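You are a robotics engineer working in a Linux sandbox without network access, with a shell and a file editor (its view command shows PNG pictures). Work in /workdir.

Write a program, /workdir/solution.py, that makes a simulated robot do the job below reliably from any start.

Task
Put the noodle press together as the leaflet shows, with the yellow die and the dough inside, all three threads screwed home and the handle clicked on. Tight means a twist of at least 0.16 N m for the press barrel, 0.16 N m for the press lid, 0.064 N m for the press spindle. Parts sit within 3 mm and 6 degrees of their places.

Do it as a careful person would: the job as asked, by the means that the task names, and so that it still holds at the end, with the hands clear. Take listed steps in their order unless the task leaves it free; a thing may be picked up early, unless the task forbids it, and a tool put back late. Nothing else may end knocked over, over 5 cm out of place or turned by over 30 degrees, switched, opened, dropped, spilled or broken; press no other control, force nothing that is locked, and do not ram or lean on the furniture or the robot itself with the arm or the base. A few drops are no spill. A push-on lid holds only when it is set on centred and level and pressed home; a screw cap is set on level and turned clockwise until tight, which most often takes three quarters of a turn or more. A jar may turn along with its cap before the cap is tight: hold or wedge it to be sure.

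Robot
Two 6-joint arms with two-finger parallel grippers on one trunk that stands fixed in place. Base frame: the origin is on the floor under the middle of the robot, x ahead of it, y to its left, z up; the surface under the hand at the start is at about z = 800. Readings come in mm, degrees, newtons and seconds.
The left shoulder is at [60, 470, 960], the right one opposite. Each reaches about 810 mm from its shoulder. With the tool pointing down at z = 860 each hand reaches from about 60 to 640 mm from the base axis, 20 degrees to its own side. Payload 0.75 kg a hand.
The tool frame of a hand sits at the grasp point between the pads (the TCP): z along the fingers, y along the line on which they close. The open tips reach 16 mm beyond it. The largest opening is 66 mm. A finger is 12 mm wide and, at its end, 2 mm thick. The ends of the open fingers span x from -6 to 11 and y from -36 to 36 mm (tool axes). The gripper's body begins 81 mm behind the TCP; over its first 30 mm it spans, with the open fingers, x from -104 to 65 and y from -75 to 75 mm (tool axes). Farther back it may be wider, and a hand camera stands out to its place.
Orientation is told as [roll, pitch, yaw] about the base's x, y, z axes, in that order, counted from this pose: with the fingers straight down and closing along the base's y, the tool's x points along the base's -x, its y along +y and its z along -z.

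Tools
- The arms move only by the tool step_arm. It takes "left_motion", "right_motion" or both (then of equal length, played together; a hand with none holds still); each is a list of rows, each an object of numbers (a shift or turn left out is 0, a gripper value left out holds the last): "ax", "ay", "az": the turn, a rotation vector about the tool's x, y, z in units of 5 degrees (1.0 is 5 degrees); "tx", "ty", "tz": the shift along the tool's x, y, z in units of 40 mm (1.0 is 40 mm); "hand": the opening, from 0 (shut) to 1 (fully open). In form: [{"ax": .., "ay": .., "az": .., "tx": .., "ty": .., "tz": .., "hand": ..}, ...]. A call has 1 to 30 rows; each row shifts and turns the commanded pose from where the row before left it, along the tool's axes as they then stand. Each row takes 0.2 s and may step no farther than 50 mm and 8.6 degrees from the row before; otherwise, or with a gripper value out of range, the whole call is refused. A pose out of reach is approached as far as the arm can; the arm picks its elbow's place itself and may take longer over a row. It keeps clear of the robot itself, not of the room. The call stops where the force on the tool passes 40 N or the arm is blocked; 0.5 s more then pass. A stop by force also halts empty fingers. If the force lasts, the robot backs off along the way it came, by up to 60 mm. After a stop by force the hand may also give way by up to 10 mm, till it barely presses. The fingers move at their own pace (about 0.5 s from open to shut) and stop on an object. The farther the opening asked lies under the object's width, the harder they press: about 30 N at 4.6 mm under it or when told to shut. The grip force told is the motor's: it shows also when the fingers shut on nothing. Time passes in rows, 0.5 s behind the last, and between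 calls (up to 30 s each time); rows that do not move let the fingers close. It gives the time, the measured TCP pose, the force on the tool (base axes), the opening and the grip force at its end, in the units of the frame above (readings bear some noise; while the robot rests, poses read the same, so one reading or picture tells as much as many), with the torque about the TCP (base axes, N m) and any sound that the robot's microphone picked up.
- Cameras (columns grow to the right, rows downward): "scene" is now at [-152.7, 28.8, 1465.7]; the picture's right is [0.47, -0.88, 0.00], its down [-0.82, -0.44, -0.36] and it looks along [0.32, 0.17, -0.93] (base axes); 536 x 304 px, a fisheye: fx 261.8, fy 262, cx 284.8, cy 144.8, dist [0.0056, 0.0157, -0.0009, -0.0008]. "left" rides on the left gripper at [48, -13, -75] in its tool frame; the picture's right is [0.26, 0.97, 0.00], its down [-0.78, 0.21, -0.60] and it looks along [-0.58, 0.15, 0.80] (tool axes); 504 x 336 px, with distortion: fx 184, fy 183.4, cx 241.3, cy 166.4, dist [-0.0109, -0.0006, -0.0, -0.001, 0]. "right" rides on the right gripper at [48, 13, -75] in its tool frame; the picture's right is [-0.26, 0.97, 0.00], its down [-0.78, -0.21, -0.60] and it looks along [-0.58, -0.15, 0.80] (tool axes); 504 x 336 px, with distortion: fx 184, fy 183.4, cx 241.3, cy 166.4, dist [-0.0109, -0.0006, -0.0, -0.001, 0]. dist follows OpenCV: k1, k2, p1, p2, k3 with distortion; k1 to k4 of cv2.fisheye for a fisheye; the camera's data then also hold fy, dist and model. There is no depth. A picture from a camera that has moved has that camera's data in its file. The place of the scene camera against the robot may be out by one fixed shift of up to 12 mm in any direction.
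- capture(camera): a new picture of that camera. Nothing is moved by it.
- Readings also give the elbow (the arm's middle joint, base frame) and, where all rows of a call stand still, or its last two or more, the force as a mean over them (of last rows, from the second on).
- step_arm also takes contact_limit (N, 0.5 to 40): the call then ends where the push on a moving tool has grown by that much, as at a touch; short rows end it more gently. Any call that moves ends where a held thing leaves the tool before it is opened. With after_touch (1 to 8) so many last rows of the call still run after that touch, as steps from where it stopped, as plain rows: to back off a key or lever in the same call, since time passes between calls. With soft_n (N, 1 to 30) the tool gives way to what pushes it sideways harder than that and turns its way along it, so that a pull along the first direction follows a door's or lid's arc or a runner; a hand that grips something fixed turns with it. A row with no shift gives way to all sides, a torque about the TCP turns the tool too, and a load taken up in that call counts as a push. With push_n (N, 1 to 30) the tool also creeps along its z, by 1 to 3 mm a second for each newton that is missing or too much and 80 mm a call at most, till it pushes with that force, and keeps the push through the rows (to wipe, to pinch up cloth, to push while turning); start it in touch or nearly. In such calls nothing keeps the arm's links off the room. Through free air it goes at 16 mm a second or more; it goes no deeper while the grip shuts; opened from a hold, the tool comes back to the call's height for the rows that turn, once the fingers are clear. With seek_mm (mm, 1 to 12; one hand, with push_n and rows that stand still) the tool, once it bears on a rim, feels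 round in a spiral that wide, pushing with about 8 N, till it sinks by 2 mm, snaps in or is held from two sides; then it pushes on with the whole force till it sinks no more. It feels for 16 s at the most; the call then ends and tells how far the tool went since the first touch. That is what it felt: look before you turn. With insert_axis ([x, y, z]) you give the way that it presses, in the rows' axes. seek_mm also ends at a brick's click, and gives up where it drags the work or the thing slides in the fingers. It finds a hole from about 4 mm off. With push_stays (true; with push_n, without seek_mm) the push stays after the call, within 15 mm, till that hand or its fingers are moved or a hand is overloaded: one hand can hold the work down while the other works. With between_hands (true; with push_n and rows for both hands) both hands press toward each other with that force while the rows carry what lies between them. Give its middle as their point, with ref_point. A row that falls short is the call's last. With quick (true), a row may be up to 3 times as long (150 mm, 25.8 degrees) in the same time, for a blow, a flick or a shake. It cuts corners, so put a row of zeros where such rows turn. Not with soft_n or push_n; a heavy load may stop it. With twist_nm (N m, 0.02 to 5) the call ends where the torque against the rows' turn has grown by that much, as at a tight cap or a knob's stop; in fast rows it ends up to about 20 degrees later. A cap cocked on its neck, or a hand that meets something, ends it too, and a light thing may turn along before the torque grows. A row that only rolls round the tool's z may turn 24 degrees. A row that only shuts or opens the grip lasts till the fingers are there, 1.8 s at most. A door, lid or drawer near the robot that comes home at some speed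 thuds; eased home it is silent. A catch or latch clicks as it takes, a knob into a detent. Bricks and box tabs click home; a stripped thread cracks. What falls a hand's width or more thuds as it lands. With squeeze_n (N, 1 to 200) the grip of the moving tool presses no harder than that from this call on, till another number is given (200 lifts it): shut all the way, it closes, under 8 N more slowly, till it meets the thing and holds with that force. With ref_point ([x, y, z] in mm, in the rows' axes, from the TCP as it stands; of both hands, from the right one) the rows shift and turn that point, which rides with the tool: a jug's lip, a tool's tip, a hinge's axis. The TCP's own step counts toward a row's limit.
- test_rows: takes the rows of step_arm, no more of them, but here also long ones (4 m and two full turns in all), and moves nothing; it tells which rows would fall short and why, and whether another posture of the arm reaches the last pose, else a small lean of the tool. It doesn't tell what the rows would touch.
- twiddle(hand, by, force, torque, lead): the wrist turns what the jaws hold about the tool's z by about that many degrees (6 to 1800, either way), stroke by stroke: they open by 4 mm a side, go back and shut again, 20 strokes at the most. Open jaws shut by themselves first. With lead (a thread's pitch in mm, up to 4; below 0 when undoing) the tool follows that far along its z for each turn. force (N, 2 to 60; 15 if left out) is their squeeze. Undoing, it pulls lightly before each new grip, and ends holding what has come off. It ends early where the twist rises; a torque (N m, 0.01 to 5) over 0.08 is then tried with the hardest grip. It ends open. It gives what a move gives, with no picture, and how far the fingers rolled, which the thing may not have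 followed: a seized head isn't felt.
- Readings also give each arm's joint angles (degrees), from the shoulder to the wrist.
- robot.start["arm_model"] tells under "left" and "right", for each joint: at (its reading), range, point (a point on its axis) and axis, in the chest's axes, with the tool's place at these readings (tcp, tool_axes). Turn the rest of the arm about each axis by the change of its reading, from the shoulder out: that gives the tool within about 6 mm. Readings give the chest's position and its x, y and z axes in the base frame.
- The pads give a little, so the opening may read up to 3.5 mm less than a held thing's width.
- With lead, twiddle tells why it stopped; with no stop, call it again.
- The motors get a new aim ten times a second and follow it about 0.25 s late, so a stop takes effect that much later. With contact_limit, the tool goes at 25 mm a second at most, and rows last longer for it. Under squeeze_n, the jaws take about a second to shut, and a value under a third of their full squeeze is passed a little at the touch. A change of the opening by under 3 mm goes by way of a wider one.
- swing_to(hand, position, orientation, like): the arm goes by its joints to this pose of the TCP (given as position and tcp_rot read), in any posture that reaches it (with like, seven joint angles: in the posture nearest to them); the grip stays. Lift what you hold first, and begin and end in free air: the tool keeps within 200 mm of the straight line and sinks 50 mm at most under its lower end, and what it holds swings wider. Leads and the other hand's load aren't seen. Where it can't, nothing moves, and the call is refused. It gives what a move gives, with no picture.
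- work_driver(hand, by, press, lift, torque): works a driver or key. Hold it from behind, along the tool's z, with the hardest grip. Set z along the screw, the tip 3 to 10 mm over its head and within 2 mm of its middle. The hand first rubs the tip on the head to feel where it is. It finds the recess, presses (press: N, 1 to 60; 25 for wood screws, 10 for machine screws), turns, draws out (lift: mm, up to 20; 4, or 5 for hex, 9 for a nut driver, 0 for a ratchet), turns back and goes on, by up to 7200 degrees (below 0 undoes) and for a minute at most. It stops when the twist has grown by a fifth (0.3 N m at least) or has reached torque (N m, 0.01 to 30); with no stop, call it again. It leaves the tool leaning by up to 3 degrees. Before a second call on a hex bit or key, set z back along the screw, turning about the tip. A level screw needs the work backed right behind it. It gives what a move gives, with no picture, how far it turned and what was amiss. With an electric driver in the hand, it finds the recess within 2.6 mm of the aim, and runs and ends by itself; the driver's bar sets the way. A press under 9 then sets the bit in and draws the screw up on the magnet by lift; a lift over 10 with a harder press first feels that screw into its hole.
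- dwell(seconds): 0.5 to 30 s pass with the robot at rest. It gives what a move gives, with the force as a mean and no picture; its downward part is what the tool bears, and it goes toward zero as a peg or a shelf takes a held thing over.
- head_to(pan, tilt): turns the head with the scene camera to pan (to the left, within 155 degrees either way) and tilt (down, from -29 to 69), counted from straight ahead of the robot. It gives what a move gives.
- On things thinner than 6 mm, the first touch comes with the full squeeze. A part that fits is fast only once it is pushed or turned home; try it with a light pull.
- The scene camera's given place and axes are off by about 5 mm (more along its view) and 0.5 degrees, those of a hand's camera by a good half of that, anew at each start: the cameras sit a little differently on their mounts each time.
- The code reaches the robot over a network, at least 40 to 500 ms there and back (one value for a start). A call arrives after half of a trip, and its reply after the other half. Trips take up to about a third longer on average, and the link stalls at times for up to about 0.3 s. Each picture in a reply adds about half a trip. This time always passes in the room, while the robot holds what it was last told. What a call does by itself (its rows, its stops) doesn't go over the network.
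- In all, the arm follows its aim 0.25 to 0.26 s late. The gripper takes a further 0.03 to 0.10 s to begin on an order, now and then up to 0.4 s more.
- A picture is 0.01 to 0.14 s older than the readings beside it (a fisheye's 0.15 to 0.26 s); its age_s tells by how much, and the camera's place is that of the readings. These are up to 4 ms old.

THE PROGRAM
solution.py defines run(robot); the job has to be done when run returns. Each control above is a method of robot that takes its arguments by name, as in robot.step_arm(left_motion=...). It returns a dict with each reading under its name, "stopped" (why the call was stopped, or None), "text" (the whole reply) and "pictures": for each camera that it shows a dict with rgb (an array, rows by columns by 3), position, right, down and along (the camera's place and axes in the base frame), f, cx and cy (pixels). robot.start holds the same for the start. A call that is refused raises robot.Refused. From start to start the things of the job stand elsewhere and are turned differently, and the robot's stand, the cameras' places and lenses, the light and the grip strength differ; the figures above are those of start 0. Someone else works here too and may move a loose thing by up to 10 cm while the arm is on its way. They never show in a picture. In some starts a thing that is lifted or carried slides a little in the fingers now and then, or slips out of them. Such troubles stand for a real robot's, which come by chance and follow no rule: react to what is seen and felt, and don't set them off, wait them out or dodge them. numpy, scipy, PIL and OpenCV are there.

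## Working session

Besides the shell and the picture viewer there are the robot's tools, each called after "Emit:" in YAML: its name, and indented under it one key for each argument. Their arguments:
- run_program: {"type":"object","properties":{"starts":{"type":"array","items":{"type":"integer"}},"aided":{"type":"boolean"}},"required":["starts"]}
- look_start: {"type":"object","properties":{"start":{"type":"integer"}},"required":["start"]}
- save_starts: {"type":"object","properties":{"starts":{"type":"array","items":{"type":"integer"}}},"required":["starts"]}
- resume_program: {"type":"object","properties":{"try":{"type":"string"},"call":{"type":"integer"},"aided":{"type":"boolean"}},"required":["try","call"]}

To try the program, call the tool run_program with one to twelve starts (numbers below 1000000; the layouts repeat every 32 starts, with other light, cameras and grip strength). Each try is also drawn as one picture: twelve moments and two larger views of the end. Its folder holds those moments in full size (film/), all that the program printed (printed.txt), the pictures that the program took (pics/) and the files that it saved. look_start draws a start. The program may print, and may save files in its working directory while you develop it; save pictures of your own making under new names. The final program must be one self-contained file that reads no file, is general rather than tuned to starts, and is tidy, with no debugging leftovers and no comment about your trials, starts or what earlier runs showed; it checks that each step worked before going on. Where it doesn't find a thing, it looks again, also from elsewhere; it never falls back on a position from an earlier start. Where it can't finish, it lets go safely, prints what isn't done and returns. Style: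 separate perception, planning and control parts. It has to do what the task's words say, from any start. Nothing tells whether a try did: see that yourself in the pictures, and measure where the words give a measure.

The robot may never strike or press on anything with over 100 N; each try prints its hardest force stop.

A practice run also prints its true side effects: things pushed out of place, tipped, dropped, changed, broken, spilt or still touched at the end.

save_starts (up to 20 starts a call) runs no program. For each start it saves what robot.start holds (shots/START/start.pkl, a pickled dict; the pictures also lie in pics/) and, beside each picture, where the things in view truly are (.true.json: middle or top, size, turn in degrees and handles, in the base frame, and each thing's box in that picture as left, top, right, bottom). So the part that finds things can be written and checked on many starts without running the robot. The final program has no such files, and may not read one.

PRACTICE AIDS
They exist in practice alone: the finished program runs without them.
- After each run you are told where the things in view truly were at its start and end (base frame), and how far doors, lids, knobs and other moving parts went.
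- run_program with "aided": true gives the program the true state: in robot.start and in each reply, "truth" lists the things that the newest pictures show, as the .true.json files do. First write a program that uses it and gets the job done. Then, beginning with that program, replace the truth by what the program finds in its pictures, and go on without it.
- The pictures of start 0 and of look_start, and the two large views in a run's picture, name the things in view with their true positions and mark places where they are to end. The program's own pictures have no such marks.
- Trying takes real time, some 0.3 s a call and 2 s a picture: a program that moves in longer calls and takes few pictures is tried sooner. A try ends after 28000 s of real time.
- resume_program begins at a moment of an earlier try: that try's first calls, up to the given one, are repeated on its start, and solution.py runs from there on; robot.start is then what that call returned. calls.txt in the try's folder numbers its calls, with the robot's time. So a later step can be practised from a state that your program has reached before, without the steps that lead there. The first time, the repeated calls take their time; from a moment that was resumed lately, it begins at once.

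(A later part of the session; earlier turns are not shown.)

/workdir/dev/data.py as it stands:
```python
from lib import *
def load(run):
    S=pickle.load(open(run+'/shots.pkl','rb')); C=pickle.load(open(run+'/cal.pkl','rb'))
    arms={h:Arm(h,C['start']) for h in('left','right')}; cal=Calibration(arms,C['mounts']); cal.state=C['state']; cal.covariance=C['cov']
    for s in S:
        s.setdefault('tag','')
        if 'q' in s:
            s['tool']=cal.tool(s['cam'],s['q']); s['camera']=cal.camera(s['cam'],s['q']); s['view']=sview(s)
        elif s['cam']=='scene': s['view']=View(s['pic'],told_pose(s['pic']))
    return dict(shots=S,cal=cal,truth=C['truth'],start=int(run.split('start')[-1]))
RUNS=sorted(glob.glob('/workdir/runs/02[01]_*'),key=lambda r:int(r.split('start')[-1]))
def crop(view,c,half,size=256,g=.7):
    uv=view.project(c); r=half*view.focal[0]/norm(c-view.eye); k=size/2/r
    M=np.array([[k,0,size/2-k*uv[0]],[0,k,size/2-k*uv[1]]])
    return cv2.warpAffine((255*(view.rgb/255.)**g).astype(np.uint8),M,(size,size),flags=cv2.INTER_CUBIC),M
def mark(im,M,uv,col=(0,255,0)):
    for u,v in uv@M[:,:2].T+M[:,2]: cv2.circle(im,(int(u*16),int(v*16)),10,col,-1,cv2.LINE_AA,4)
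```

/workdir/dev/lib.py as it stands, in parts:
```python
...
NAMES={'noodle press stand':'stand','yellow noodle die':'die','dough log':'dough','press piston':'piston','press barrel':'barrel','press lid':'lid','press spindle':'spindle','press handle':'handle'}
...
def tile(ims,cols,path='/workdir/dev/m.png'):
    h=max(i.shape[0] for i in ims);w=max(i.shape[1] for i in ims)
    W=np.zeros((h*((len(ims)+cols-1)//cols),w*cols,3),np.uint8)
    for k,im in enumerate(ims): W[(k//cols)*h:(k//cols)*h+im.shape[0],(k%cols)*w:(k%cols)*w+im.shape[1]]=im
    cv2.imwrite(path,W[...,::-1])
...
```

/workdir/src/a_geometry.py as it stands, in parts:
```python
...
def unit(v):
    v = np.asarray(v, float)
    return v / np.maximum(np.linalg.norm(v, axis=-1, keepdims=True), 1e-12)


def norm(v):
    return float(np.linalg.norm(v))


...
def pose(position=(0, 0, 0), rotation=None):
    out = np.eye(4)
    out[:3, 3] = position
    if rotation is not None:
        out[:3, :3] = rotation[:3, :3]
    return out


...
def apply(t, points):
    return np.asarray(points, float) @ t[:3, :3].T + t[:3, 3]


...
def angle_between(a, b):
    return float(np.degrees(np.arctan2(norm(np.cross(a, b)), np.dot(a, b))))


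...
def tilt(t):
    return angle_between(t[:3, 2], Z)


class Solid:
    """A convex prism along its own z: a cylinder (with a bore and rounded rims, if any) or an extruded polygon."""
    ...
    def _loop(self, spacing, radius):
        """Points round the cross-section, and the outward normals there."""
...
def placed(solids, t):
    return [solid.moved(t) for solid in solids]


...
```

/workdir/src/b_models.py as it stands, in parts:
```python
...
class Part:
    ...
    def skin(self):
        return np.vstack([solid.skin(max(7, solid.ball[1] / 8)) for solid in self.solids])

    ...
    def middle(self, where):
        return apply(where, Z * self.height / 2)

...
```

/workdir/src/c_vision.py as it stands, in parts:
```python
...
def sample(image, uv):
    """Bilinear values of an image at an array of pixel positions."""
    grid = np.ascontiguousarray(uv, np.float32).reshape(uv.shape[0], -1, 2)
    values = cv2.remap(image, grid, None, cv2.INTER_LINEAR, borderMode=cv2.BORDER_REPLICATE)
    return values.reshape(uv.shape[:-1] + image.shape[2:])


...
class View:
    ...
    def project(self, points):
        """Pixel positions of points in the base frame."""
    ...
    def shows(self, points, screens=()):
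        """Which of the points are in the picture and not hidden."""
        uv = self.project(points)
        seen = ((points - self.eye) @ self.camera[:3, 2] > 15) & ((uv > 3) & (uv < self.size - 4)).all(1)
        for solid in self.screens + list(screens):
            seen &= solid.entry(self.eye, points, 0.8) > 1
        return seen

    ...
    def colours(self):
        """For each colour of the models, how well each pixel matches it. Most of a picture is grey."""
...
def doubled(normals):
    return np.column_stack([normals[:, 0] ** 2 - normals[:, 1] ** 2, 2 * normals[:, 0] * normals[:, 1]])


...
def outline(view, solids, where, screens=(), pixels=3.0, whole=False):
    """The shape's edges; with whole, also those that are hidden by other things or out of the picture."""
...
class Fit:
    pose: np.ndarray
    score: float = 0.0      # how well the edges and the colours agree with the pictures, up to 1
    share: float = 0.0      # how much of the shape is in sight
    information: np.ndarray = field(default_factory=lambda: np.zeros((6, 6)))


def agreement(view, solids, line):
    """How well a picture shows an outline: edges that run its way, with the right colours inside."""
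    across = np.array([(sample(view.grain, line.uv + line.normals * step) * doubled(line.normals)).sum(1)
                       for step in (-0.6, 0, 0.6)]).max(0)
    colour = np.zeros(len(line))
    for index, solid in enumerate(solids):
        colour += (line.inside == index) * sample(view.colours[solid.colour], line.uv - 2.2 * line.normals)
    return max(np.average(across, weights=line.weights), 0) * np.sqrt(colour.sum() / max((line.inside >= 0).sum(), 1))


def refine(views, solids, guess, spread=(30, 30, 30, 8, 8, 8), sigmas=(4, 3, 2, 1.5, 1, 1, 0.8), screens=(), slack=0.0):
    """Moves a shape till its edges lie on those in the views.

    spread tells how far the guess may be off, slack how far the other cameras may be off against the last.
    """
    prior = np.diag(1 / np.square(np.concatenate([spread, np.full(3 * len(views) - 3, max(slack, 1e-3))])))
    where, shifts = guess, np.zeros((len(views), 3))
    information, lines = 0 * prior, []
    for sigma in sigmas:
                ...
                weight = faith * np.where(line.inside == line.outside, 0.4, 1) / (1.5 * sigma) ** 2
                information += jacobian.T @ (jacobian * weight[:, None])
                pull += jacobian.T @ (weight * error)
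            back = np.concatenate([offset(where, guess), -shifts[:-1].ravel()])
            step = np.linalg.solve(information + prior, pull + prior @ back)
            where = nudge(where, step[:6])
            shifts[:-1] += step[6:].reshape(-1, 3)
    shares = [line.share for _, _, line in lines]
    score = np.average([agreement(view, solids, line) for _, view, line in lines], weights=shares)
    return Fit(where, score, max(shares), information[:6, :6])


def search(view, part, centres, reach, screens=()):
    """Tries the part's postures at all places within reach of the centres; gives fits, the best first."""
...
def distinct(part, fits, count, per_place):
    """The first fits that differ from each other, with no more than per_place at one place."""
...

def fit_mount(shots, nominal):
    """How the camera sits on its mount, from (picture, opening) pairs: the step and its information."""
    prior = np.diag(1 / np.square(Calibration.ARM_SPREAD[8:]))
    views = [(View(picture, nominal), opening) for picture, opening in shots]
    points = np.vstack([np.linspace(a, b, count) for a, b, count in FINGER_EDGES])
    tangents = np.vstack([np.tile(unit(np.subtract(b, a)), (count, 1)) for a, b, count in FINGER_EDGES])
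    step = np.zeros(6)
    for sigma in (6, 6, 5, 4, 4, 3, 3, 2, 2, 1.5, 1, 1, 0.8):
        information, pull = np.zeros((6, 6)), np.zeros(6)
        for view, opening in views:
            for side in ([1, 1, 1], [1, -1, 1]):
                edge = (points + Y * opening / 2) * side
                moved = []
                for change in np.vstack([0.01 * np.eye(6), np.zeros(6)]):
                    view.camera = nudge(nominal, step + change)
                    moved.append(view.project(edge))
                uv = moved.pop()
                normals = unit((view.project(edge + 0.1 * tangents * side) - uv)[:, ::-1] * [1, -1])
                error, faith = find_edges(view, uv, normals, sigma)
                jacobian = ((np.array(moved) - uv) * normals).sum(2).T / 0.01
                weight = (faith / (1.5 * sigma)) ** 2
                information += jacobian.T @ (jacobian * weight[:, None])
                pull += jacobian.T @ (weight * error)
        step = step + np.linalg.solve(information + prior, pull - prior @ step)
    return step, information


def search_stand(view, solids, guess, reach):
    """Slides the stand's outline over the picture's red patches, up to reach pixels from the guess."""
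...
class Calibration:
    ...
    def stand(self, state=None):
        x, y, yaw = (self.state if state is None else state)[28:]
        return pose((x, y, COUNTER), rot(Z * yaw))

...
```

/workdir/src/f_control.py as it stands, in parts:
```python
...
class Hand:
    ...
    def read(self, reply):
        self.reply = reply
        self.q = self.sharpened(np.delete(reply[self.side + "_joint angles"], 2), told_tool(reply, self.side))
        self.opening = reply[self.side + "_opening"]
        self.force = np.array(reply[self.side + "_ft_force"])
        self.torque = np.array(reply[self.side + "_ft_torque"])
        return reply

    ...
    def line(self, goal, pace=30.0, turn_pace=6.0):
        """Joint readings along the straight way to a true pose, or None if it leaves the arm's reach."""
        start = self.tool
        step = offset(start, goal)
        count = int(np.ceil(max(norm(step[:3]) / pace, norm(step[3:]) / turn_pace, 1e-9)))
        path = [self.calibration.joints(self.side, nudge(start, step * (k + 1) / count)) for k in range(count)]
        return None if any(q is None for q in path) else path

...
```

```bash
cd /workdir; export OMP_NUM_THREADS=1 OPENBLAS_NUM_THREADS=1; cat > dev/det2.py <<'E'
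from data import *
cv2.setNumThreads(1)
res=[]
for r in RUNS[int(sys.argv[1])::2]:
    d=load(r); T=d['truth']; out=[]; st=d['cal'].stand(); scr=placed(STAND.solids,st)
    for P in PARTS:
        S=[s for s in d['shots'] if s['tag']=='near '+P.name]
        if len(S)<2: out.append(P.name[:3]+' --'); continue
        V=[s['view'] for s in S]; t=[x for x in S[-1]['truth'] if NAMES.get(x['name'])==P.name]; t=t[0] if t else T[P.name]; c=np.array(t['centre']); t0=time.process_time()
        F=[]
        for v in V: F+=distinct(P,search(v,P,[np.array([c[0]+8,c[1]-8,805])],40,scr),5,4)
        R=[refine(V,P.solids,x.pose,spread=(10,10,10,12,12,12),sigmas=(4,3,2,1.5,1,.8),screens=scr,slack=1.5) for x in F]
        if not R: out.append(P.name[:3]+' none'); continue
        R.sort(key=lambda f:-f.score); b=R[0]; tl=tilt(b.pose); tl=min(tl,180-tl) if P is DOUGH else tl
        other=[x.score for x in R if angle_between(x.pose[:3,2],b.pose[:3,2])>12 and not(P is DOUGH and angle_between(x.pose[:3,2],b.pose[:3,2])>168)]
        e=norm(P.middle(b.pose)-c); bad=e>12 or abs(tl-t['tilt'])>6
        out.append(f"{P.name[:3]} {b.score:.2f}/{max(other,default=0):.2f} {e:2.0f} {tl-t['tilt']:3.0f}{'!' if bad else ' '}")
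        res.append((d['start'],P.name,b.pose,b.score,bad))
        if r==RUNS[0]: print(P.name,time.process_time()-t0)
    print(f"{d['start']:2d}",*out,flush=True)
pickle.dump(res,open(f'/tmp/res{sys.argv[1]}.pkl','wb'))
E
cd dev; (python3 det2.py 0 > /tmp/a0 & python3 det2.py 1 > /tmp/a1; wait); cat /tmp/a0 /tmp/a1
```

```text
die 1.056952344
barrel 1.3843245499999997
dough 1.007516137
piston 1.002777986
lid 1.103291725
spindle 1.2141057839999991
handle 1.2020039749999984
 0 die 0.95/0.78  4   1  bar 0.77/0.58  5   2  dou 0.71/0.57  4  -0  pis 0.94/0.94 12 170! lid 0.91/0.79  7  -0  spi 0.57/0.19  6   0  han 0.77/0.42  6   1 
 2 die 0.94/0.80  6   4  bar 0.80/0.79  8   0  dou 0.84/0.54 10   1  pis 0.62/0.60  8   2  lid 0.92/0.88 12 153! spi 0.65/0.26  6   0  han 0.77/0.56  4   2 
 4 die 0.96/0.06 12   1! bar 0.65/0.53 25   0! dou 0.77/0.48 12   1! pis 0.87/0.87 22 167! lid 0.76/0.71 22   5! spi 0.47/0.21 33   3! han 0.42/0.40 12   8!
 9 die 0.96/0.88  7   2  bar 0.70/0.61  4   0  dou 0.84/0.46  7   1  pis 0.84/0.81 12 179! lid 0.86/0.80  7   2  spi 0.66/0.19  8   1  han 0.67/0.55  4  -4 
14 die 0.95/0.90  3  -1  bar 0.80/0.73  4   0  dou 0.89/0.57  7   1  pis 0.84/0.84 11 164! lid 0.85/0.74  3  -0  spi 0.73/0.29  5   0  han 0.66/0.56  5   1 
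21 die 0.96/0.76 10   3  bar 0.81/0.75  9   1  dou 0.86/0.85  9  -1  pis 0.63/0.61 15 158! lid 0.92/0.86 21 158! spi 0.76/0.24  9   1  han 0.70/0.59 10   4 
26 die 0.96/0.91  5   2  bar 0.77/0.72  5   1  dou 0.80/0.55  4   1  pis 0.75/0.73 11 178! lid 0.93/0.89 16 149! spi 0.60/0.28  4   1  han 0.81/0.56  2   0 
29 die 0.96/0.86  6  -2  bar 0.68/0.68  5  -0  dou 0.86/0.48  5   1  pis 0.88/0.82 15 179! lid 0.87/0.38  6  -1  spi 0.62/0.23  5   1  han 0.70/0.50  5   1 
 1 die 0.98/0.24 11   2  bar 0.86/0.82  7   0  dou 0.89/0.55  9   1  pis 0.79/0.75 11 168! lid 0.93/0.87 12 155! spi 0.48/0.26  8   3  han 0.78/0.62  7   2 
 3 die 0.96/0.75 12   2  bar 0.65/0.61  9   0  dou 0.89/0.55 11   0  pis 0.76/0.73 12 165! lid 0.85/0.82 16 147! spi 0.78/0.26 11   0  han 0.73/0.65  8   2 
 5 die 0.96/0.81 21   2! bar 0.73/0.69  6   1  dou 0.79/0.42 20   1! pis 0.93/0.92 35 168! lid 0.92/0.89 15 177! spi 0.74/0.25  4   1  han 0.83/0.58  2   1 
10 die 0.97/0.75  7   6  bar 0.79/0.74  2   1  dou 0.85/0.64  8  -2  pis 0.74/0.67  7 166! lid 0.84/0.25  3   1  spi 0.73/0.20  4   0  han 0.78/0.51  2   1 
16 die 0.96/0.87  5  -2  bar 0.79/0.73  7   0  dou 0.82/0.56  6  -2  pis 0.87/0.87 14 155! lid 0.91/0.83  6   0  spi 0.55/0.21  4   0  han 0.74/0.61  8   0 
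22 die 0.96/0.81  9  -2  bar 0.68/0.64 10   0  dou 0.77/0.45 11   2  pis 0.76/0.72 15 165! lid 0.82/0.74 17 176! spi 0.60/0.32 12  -0  han 0.77/0.45  8   1 
28 die 0.95/0.76  7  -3  bar 0.69/0.64  6   0  dou 0.74/0.44  8   0  pis 0.64/0.62 15 146! lid 0.80/0.75  6  -0  spi 0.61/0.26  4   0  han 0.75/0.51  6   0 
30 die 0.98/0.94  1   2  bar 0.83/0.81  1   0  dou 0.80/0.50  3   1  pis 0.91/0.89 13 178! lid 0.93/0.87 13 178! spi 0.63/0.21  1   0  han 0.71/0.63  3   3 
```

```bash
cd /workdir; export OMP_NUM_THREADS=1 OPENBLAS_NUM_THREADS=1; cat > dev/v0.py <<'E'
from data import *
res=pickle.load(open('/tmp/res0.pkl','rb'))+pickle.load(open('/tmp/res1.pkl','rb')); ims=[]
want=[(0,'barrel'),(9,'barrel'),(29,'barrel'),(2,'barrel'),(22,'barrel'),(28,'barrel'),(2,'piston'),(21,'piston'),(28,'piston'),(22,'piston'),(3,'piston'),(10,'piston'),(21,'lid'),(26,'lid'),(3,'lid'),(22,'spindle'),(1,'spindle'),(9,'handle')]
for st,n in want:
    d=load([r for r in RUNS if r.endswith(f'start{st}')][0]); b=[x for x in res if x[:2]==(st,n)][0]; P=PART[n]
    for s in d['shots']:
        if s['tag']=='near '+n:
            im,M=crop(s['view'],P.middle(b[2]),max(P.height*.65,38 if n!='handle' else 65),256,.6); cv2.putText(im,f'{st} {n}',(3,12),0,.45,(255,255,0)); ims.append(im)
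tile(ims,6)
E
cd dev; python3 v0.py
```

```text
(no output)
```

View /workdir/dev/m.png

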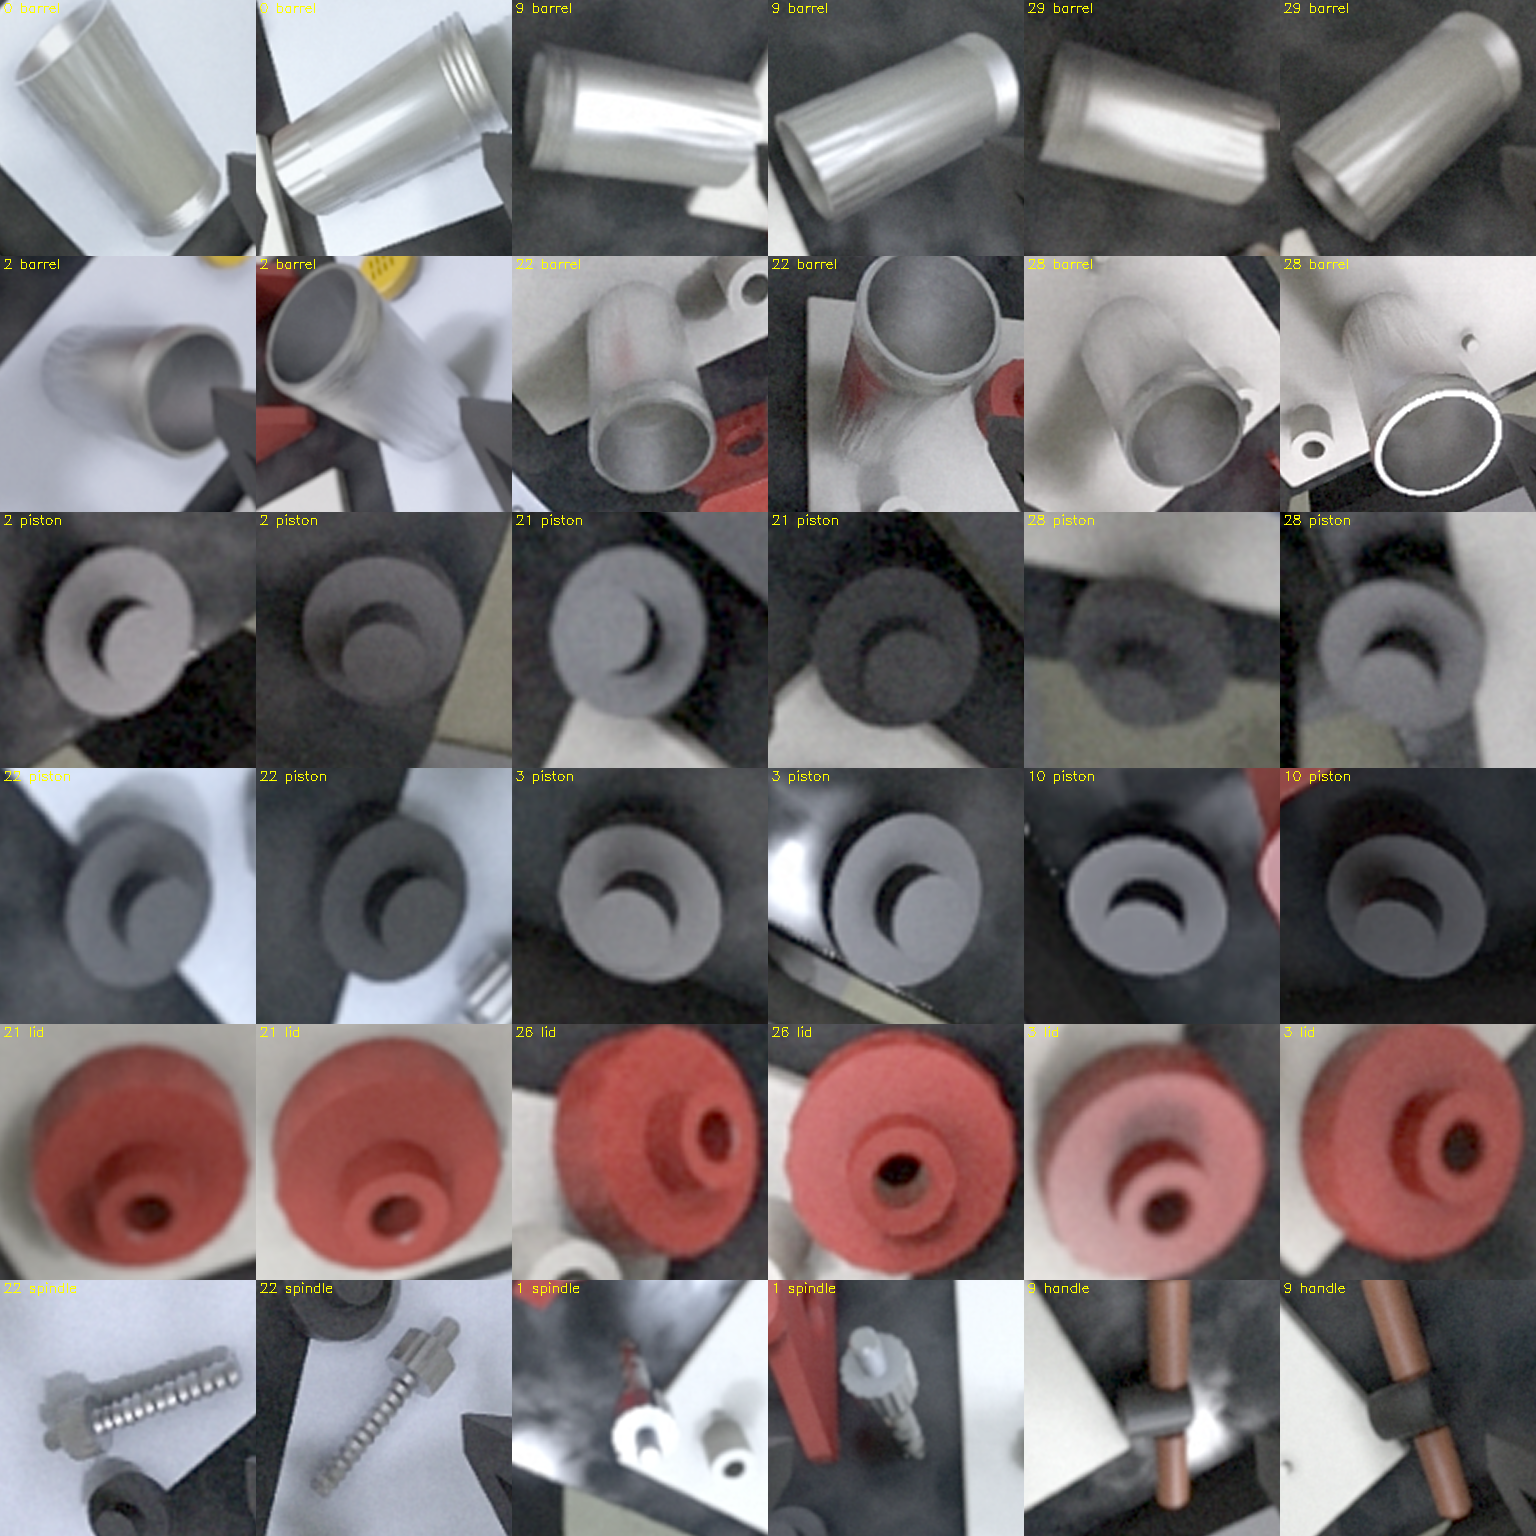

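```bash
cd /workdir; export OMP_NUM_THREADS=1 OPENBLAS_NUM_THREADS=1; python3 - <<'E'
p='src/c_vision.py'; s=open(p).read()
s=s.replace('''    share: float = 0.0      # how much of the shape is in sight
''','''    share: float = 0.0      # how much of the shape is in sight
    evidence: float = 0.0   # the length of the edges that were found, less those that were not
''')
old=s[s.index('def agreement('):s.index('def refine(')]
s=s.replace(old,'''def agreement(view, solids, line):
    """How well a picture shows an outline (edges that run its way, the right colours inside): score and evidence."""
    across = np.array([(sample(view.grain, line.uv + line.normals * step) * doubled(line.normals)).sum(1)
                       for step in (-0.6, 0, 0.6)]).max(0)
    colour = np.zeros(len(line))
    for index, solid in enumerate(solids):
        colour += (line.inside == index) * sample(view.colours[solid.colour], line.uv - 2.2 * line.normals)
    tint = np.sqrt(colour.sum() / max((line.inside >= 0).sum(), 1))
    return max(np.average(across, weights=line.weights), 0) * tint, (across - 0.3).sum() * tint


''')
s=s.replace('''    score = np.average([agreement(view, solids, line) for _, view, line in lines], weights=shares)
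    return Fit(where, score, max(shares), information[:6, :6])''','''    scores, evidence = np.array([agreement(view, solids, line) for _, view, line in lines]).T
    return Fit(where, np.average(scores, weights=shares), max(shares), evidence.sum(), information[:6, :6])''')
s=s.replace('''def fit_mount(''','''def thread_on_top(views, barrel, screens=()):
    """Above zero if the barrel's upper end shows the rings of the thread and its lower end the lengthwise knurl."""
    ring = Solid("steel", 0, 1, BARREL.solids[0].radius)._loop(4, BARREL.solids[0].radius + 0.1)[0]
    vote = 0.0
    for view, (sign, heights) in product(views, ((1, range(87, 97)), (-1, range(4, 14)))):
        points = apply(barrel, [(x, y, z) for x, y in ring for z in heights])
        outward = unit(np.repeat(ring, len(heights), 0)) @ barrel[:3, :2].T
        seen = view.shows(points, screens) & ((outward * unit(view.eye - points)).sum(1) > 0.3)
        if seen.sum() > 20:
            uv = view.project(points[seen])
            along = unit(view.project(points[seen] + 0.1 * barrel[:3, 2]) - uv)
            vote += sign * (sample(view.grain, uv) * doubled(along)).sum(1).mean()
    return vote


def fit_mount(''')
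open(p,'w').write(s)
p='dev/det2.py'; s=open(p).read()
s=s.replace("R.sort(key=lambda f:-f.score)","R.sort(key=lambda f:-f.evidence)").replace("other=[x.score","other=[x.evidence/b.evidence")
s=s.replace("        res.append(","        if P is BARREL: out.append(f'[{thread_on_top(V,b.pose):.1f}]')\n        res.append(")
open(p,'w').write(s)
E
cd dev; (python3 det2.py 0 > /tmp/a0 & python3 det2.py 1 > /tmp/a1; wait); cat /tmp/a0 /tmp/a1 | tail -16
```

```text
 0 die 0.78/0.87  4 146! bar 0.77/0.52  5   2  [1.2] dou 0.71/0.71  4  -0  pis 0.87/0.82  6   1  lid 0.91/0.73  7  -1  spi 0.56/-0.20  7   0  han 0.77/0.37  6   1 
 2 die 0.77/0.95  5 136! bar 0.80/0.98  8   0  [-0.4] dou 0.84/0.36 10   1  pis 0.62/0.75  8   2  lid 0.88/0.69  6   1  spi 0.65/-0.05  6   0  han 0.77/0.61  4   2 
 4 die 0.96/-0.46 12   1! bar 0.65/0.54 25   0! [0.0] dou 0.77/0.44 12   1! pis 0.87/0.68 20   0! lid 0.76/0.79 22   5! spi 0.47/-0.36 33   3! han 0.42/0.69 12   8!
 9 die 0.95/0.85  7   2  bar 0.70/0.63  4   0  [1.2] dou 0.84/0.43  7   1  pis 0.76/0.82  8   0  lid 0.86/0.80  7   2  spi 0.66/-0.20  8   1  han 0.67/0.71  4  -4 
14 die 0.95/0.88  3  -1  bar 0.80/0.90  4   0  [-0.1] dou 0.89/0.59  7   1  pis 0.84/0.70  6   0  lid 0.85/0.74  3  -0  spi 0.73/-0.06  5   0  han 0.66/0.68  5   1 
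21 die 0.96/0.87 10   2  bar 0.81/0.94  9   1  [-0.3] dou 0.86/0.84  9  -1  pis 0.57/0.94  9   0  lid 0.86/0.72  9   1  spi 0.76/-0.12  9   1  han 0.70/0.68 10   4 
26 die 0.96/0.88  5   2  bar 0.77/0.91  5   1  [0.2] dou 0.80/0.48  4   1  pis 0.73/0.86  4   1  lid 0.88/0.69  2  -0  spi 0.60/-0.07  4   1  han 0.81/0.66  2   0 
29 die 0.96/0.86  6  -2  bar 0.68/0.85  5  -0  [1.1] dou 0.86/0.34  5   1  pis 0.82/0.79  4   0  lid 0.87/0.07  6  -1  spi 0.62/-0.04  5   1  han 0.70/0.63  5   1 
 1 die 0.98/-0.22 11   2  bar 0.82/0.97  7 179! [1.0] dou 0.89/0.45  9   1  pis 0.75/0.79  8   1  lid 0.87/0.72  7   0  spi 0.48/-0.11  8   3  han 0.78/0.71  7   2 
 3 die 0.75/0.96  9 140! bar 0.65/0.87  9   0  [0.2] dou 0.89/0.44 11   0  pis 0.70/0.69 10   1  lid 0.81/0.87  7   0  spi 0.78/-0.09 11   0  han 0.73/0.81  8   2 
 5 die 0.81/0.87 22 155! bar 0.73/0.95  6   1  [-0.3] dou 0.79/0.25 20   1! pis 0.86/0.79 32   1! lid 0.89/0.69  8   2  spi 0.74/-0.13  4   1  han 0.83/0.67  2   1 
10 die 0.97/0.88  7   4  bar 0.79/0.94  2   1  [0.2] dou 0.84/0.57  8  -1  pis 0.67/0.69  4   1  lid 0.84/-0.00  3   1  spi 0.73/-0.10  4   0  han 0.78/0.50  2   1 
16 die 0.81/0.97  6 130! bar 0.79/0.89  7   0  [1.2] dou 0.82/0.50  6  -2  pis 0.79/0.83  7   1  lid 0.90/0.76  6   1  spi 0.55/-0.09  4   0  han 0.74/0.66  8   0 
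22 die 0.81/0.98 11 128! bar 0.68/0.88 10   0  [0.1] dou 0.77/0.38 11   2  pis 0.70/0.70  9  -1  lid 0.74/0.88  8   1  spi 0.60/-0.05 12  -0  han 0.77/0.39  8   1 
28 die 0.76/0.93  9 126! bar 0.69/0.92  6   0  [-0.0] dou 0.74/0.36  8   0  pis 0.62/0.73  8   0  lid 0.80/0.79  6  -0  spi 0.61/-0.08  4   0  han 0.75/0.62  6   0 
30 die 0.98/0.88  1   2  bar 0.83/0.97  1   0  [0.5] dou 0.80/0.44  3   1  pis 0.85/0.76  3   0  lid 0.87/0.80  0   1  spi 0.63/-0.19  1   0  han 0.71/0.87  3   3 
```

```bash
cd /workdir; export OMP_NUM_THREADS=1 OPENBLAS_NUM_THREADS=1; cat > dev/v0.py <<'E'
from data import *
ims=[]
def witnesses(part,where,views,screens,count=3):
    pts=apply(where,part.skin[::max(1,len(part.skin)//20)])
    seeing=[v for v in views if v.shows(pts,screens).mean()>.8]
    return sorted(seeing,key=lambda v:norm(v.eye-pts[0]))[:count][::-1]
def grid(x0,x1,y0,y1,step,z): return [np.array([x,y,z]) for x in np.arange(x0+step/2,x1+step/2,step) for y in np.arange(y0+step/2,y1+step/2,step)]
want=[(0,'lid'),(14,'lid'),(2,'die'),(10,'lid'),(1,'piston'),(3,'piston'),(16,'piston'),(22,'piston'),(0,'dough'),(16,'dough'),(30,'dough'),(0,'spindle'),(1,'spindle'),(29,'spindle')]
for stt,n in want:
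    d=load([r for r in RUNS if r.endswith(f'start{stt}')][0]); P=PART[n]; T=d['truth']; c=np.array(T[n]['centre'])
    v=[s for s in d['shots'] if s['tag']=='head'][0]['view']
    HV=[s['view'] for s in d['shots'] if s['tag'] in('arc','over','park','stand')]
    st=d['cal'].stand(); f=refine([v],STAND.solids,search_stand(v,STAND.solids,st,14),spread=(15,15,15,.7,.7,3),sigmas=(2,1.5,1,.8))
    v.camera=pose(st[:3,3]-f.pose[:3,3])@v.camera; scr=placed(STAND.solids,st)
    x=search(v,P,[np.r_[c[:2],805]],25,scr)[0]; W=witnesses(P,x.pose,HV,scr)
    f=refine([v]+W,P.solids,x.pose,spread=(10,10,6,8,8,8),sigmas=(3,2,1.5,1,.8),screens=scr,slack=3)
    print(stt,n,round(x.score,2),round(f.score,2),(P.middle(x.pose)-c).round(),(P.middle(f.pose)-c).round(),round(tilt(x.pose)),round(tilt(f.pose)),T[n]['tilt'])
    for k,w in enumerate(([v]+W+[v]*3)[:4]):
        im,M=crop(w,c,60,200,.6); cv2.putText(im,f'{stt} {n}',(3,12),0,.45,(255,255,0)); mark(im,M,outline(w,P.solids,f.pose,scr).uv); ims.append(im)
tile(ims,8)
E
cd dev; python3 v0.py
```

```text
0 lid 0.86 0.47 [-9. -1.  1.] [-8.  4.  5.] 140 143 18
14 lid 0.66 0.35 [-13.  10.   1.] [-11.  12.   2.] 140 135 19
2 die 0.79 0.82 [ 5. -3.  5.] [ 7. -3.  4.] 180 171 0
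10 lid 0.57 0.26 [-17.  -1.  13.] [-15.  -1.  13.] 90 83 11
1 piston 0.66 0.48 [-3. -7.  4.] [ 1. -2. -2.] 180 171 0
3 piston 0.71 0.35 [ 1. -6.  9.] [ 1. -6.  2.] 138 142 0
16 piston 0.9 0.93 [-3. -9. -6.] [  2.  -4. -12.] 180 177 0
22 piston 0.38 0.32 [-9. -4. 15.] [-3. -3.  3.] 90 89 1
0 dough 0.4 0.28 [-19.  -6.  16.] [-16.  -8.  16.] 48 47 90
16 dough 0.41 0.33 [-7. -9.  8.] [-8. -6.  7.] 48 48 51
30 dough 0.61 0.37 [ 5.  5. -3.] [  6.   7. -10.] 70 80 0
0 spindle 0.38 0.57 [-5. -7.  5.] [-5. -2. -0.] 0 2 0
1 spindle 0.51 0.48 [ 1. -6.  5.] [ 3. -5.  6.] 0 2 0
29 spindle 0.4 0.4 [ 0. -0.  5.] [ 3. -1.  4.] 0 6 0
```

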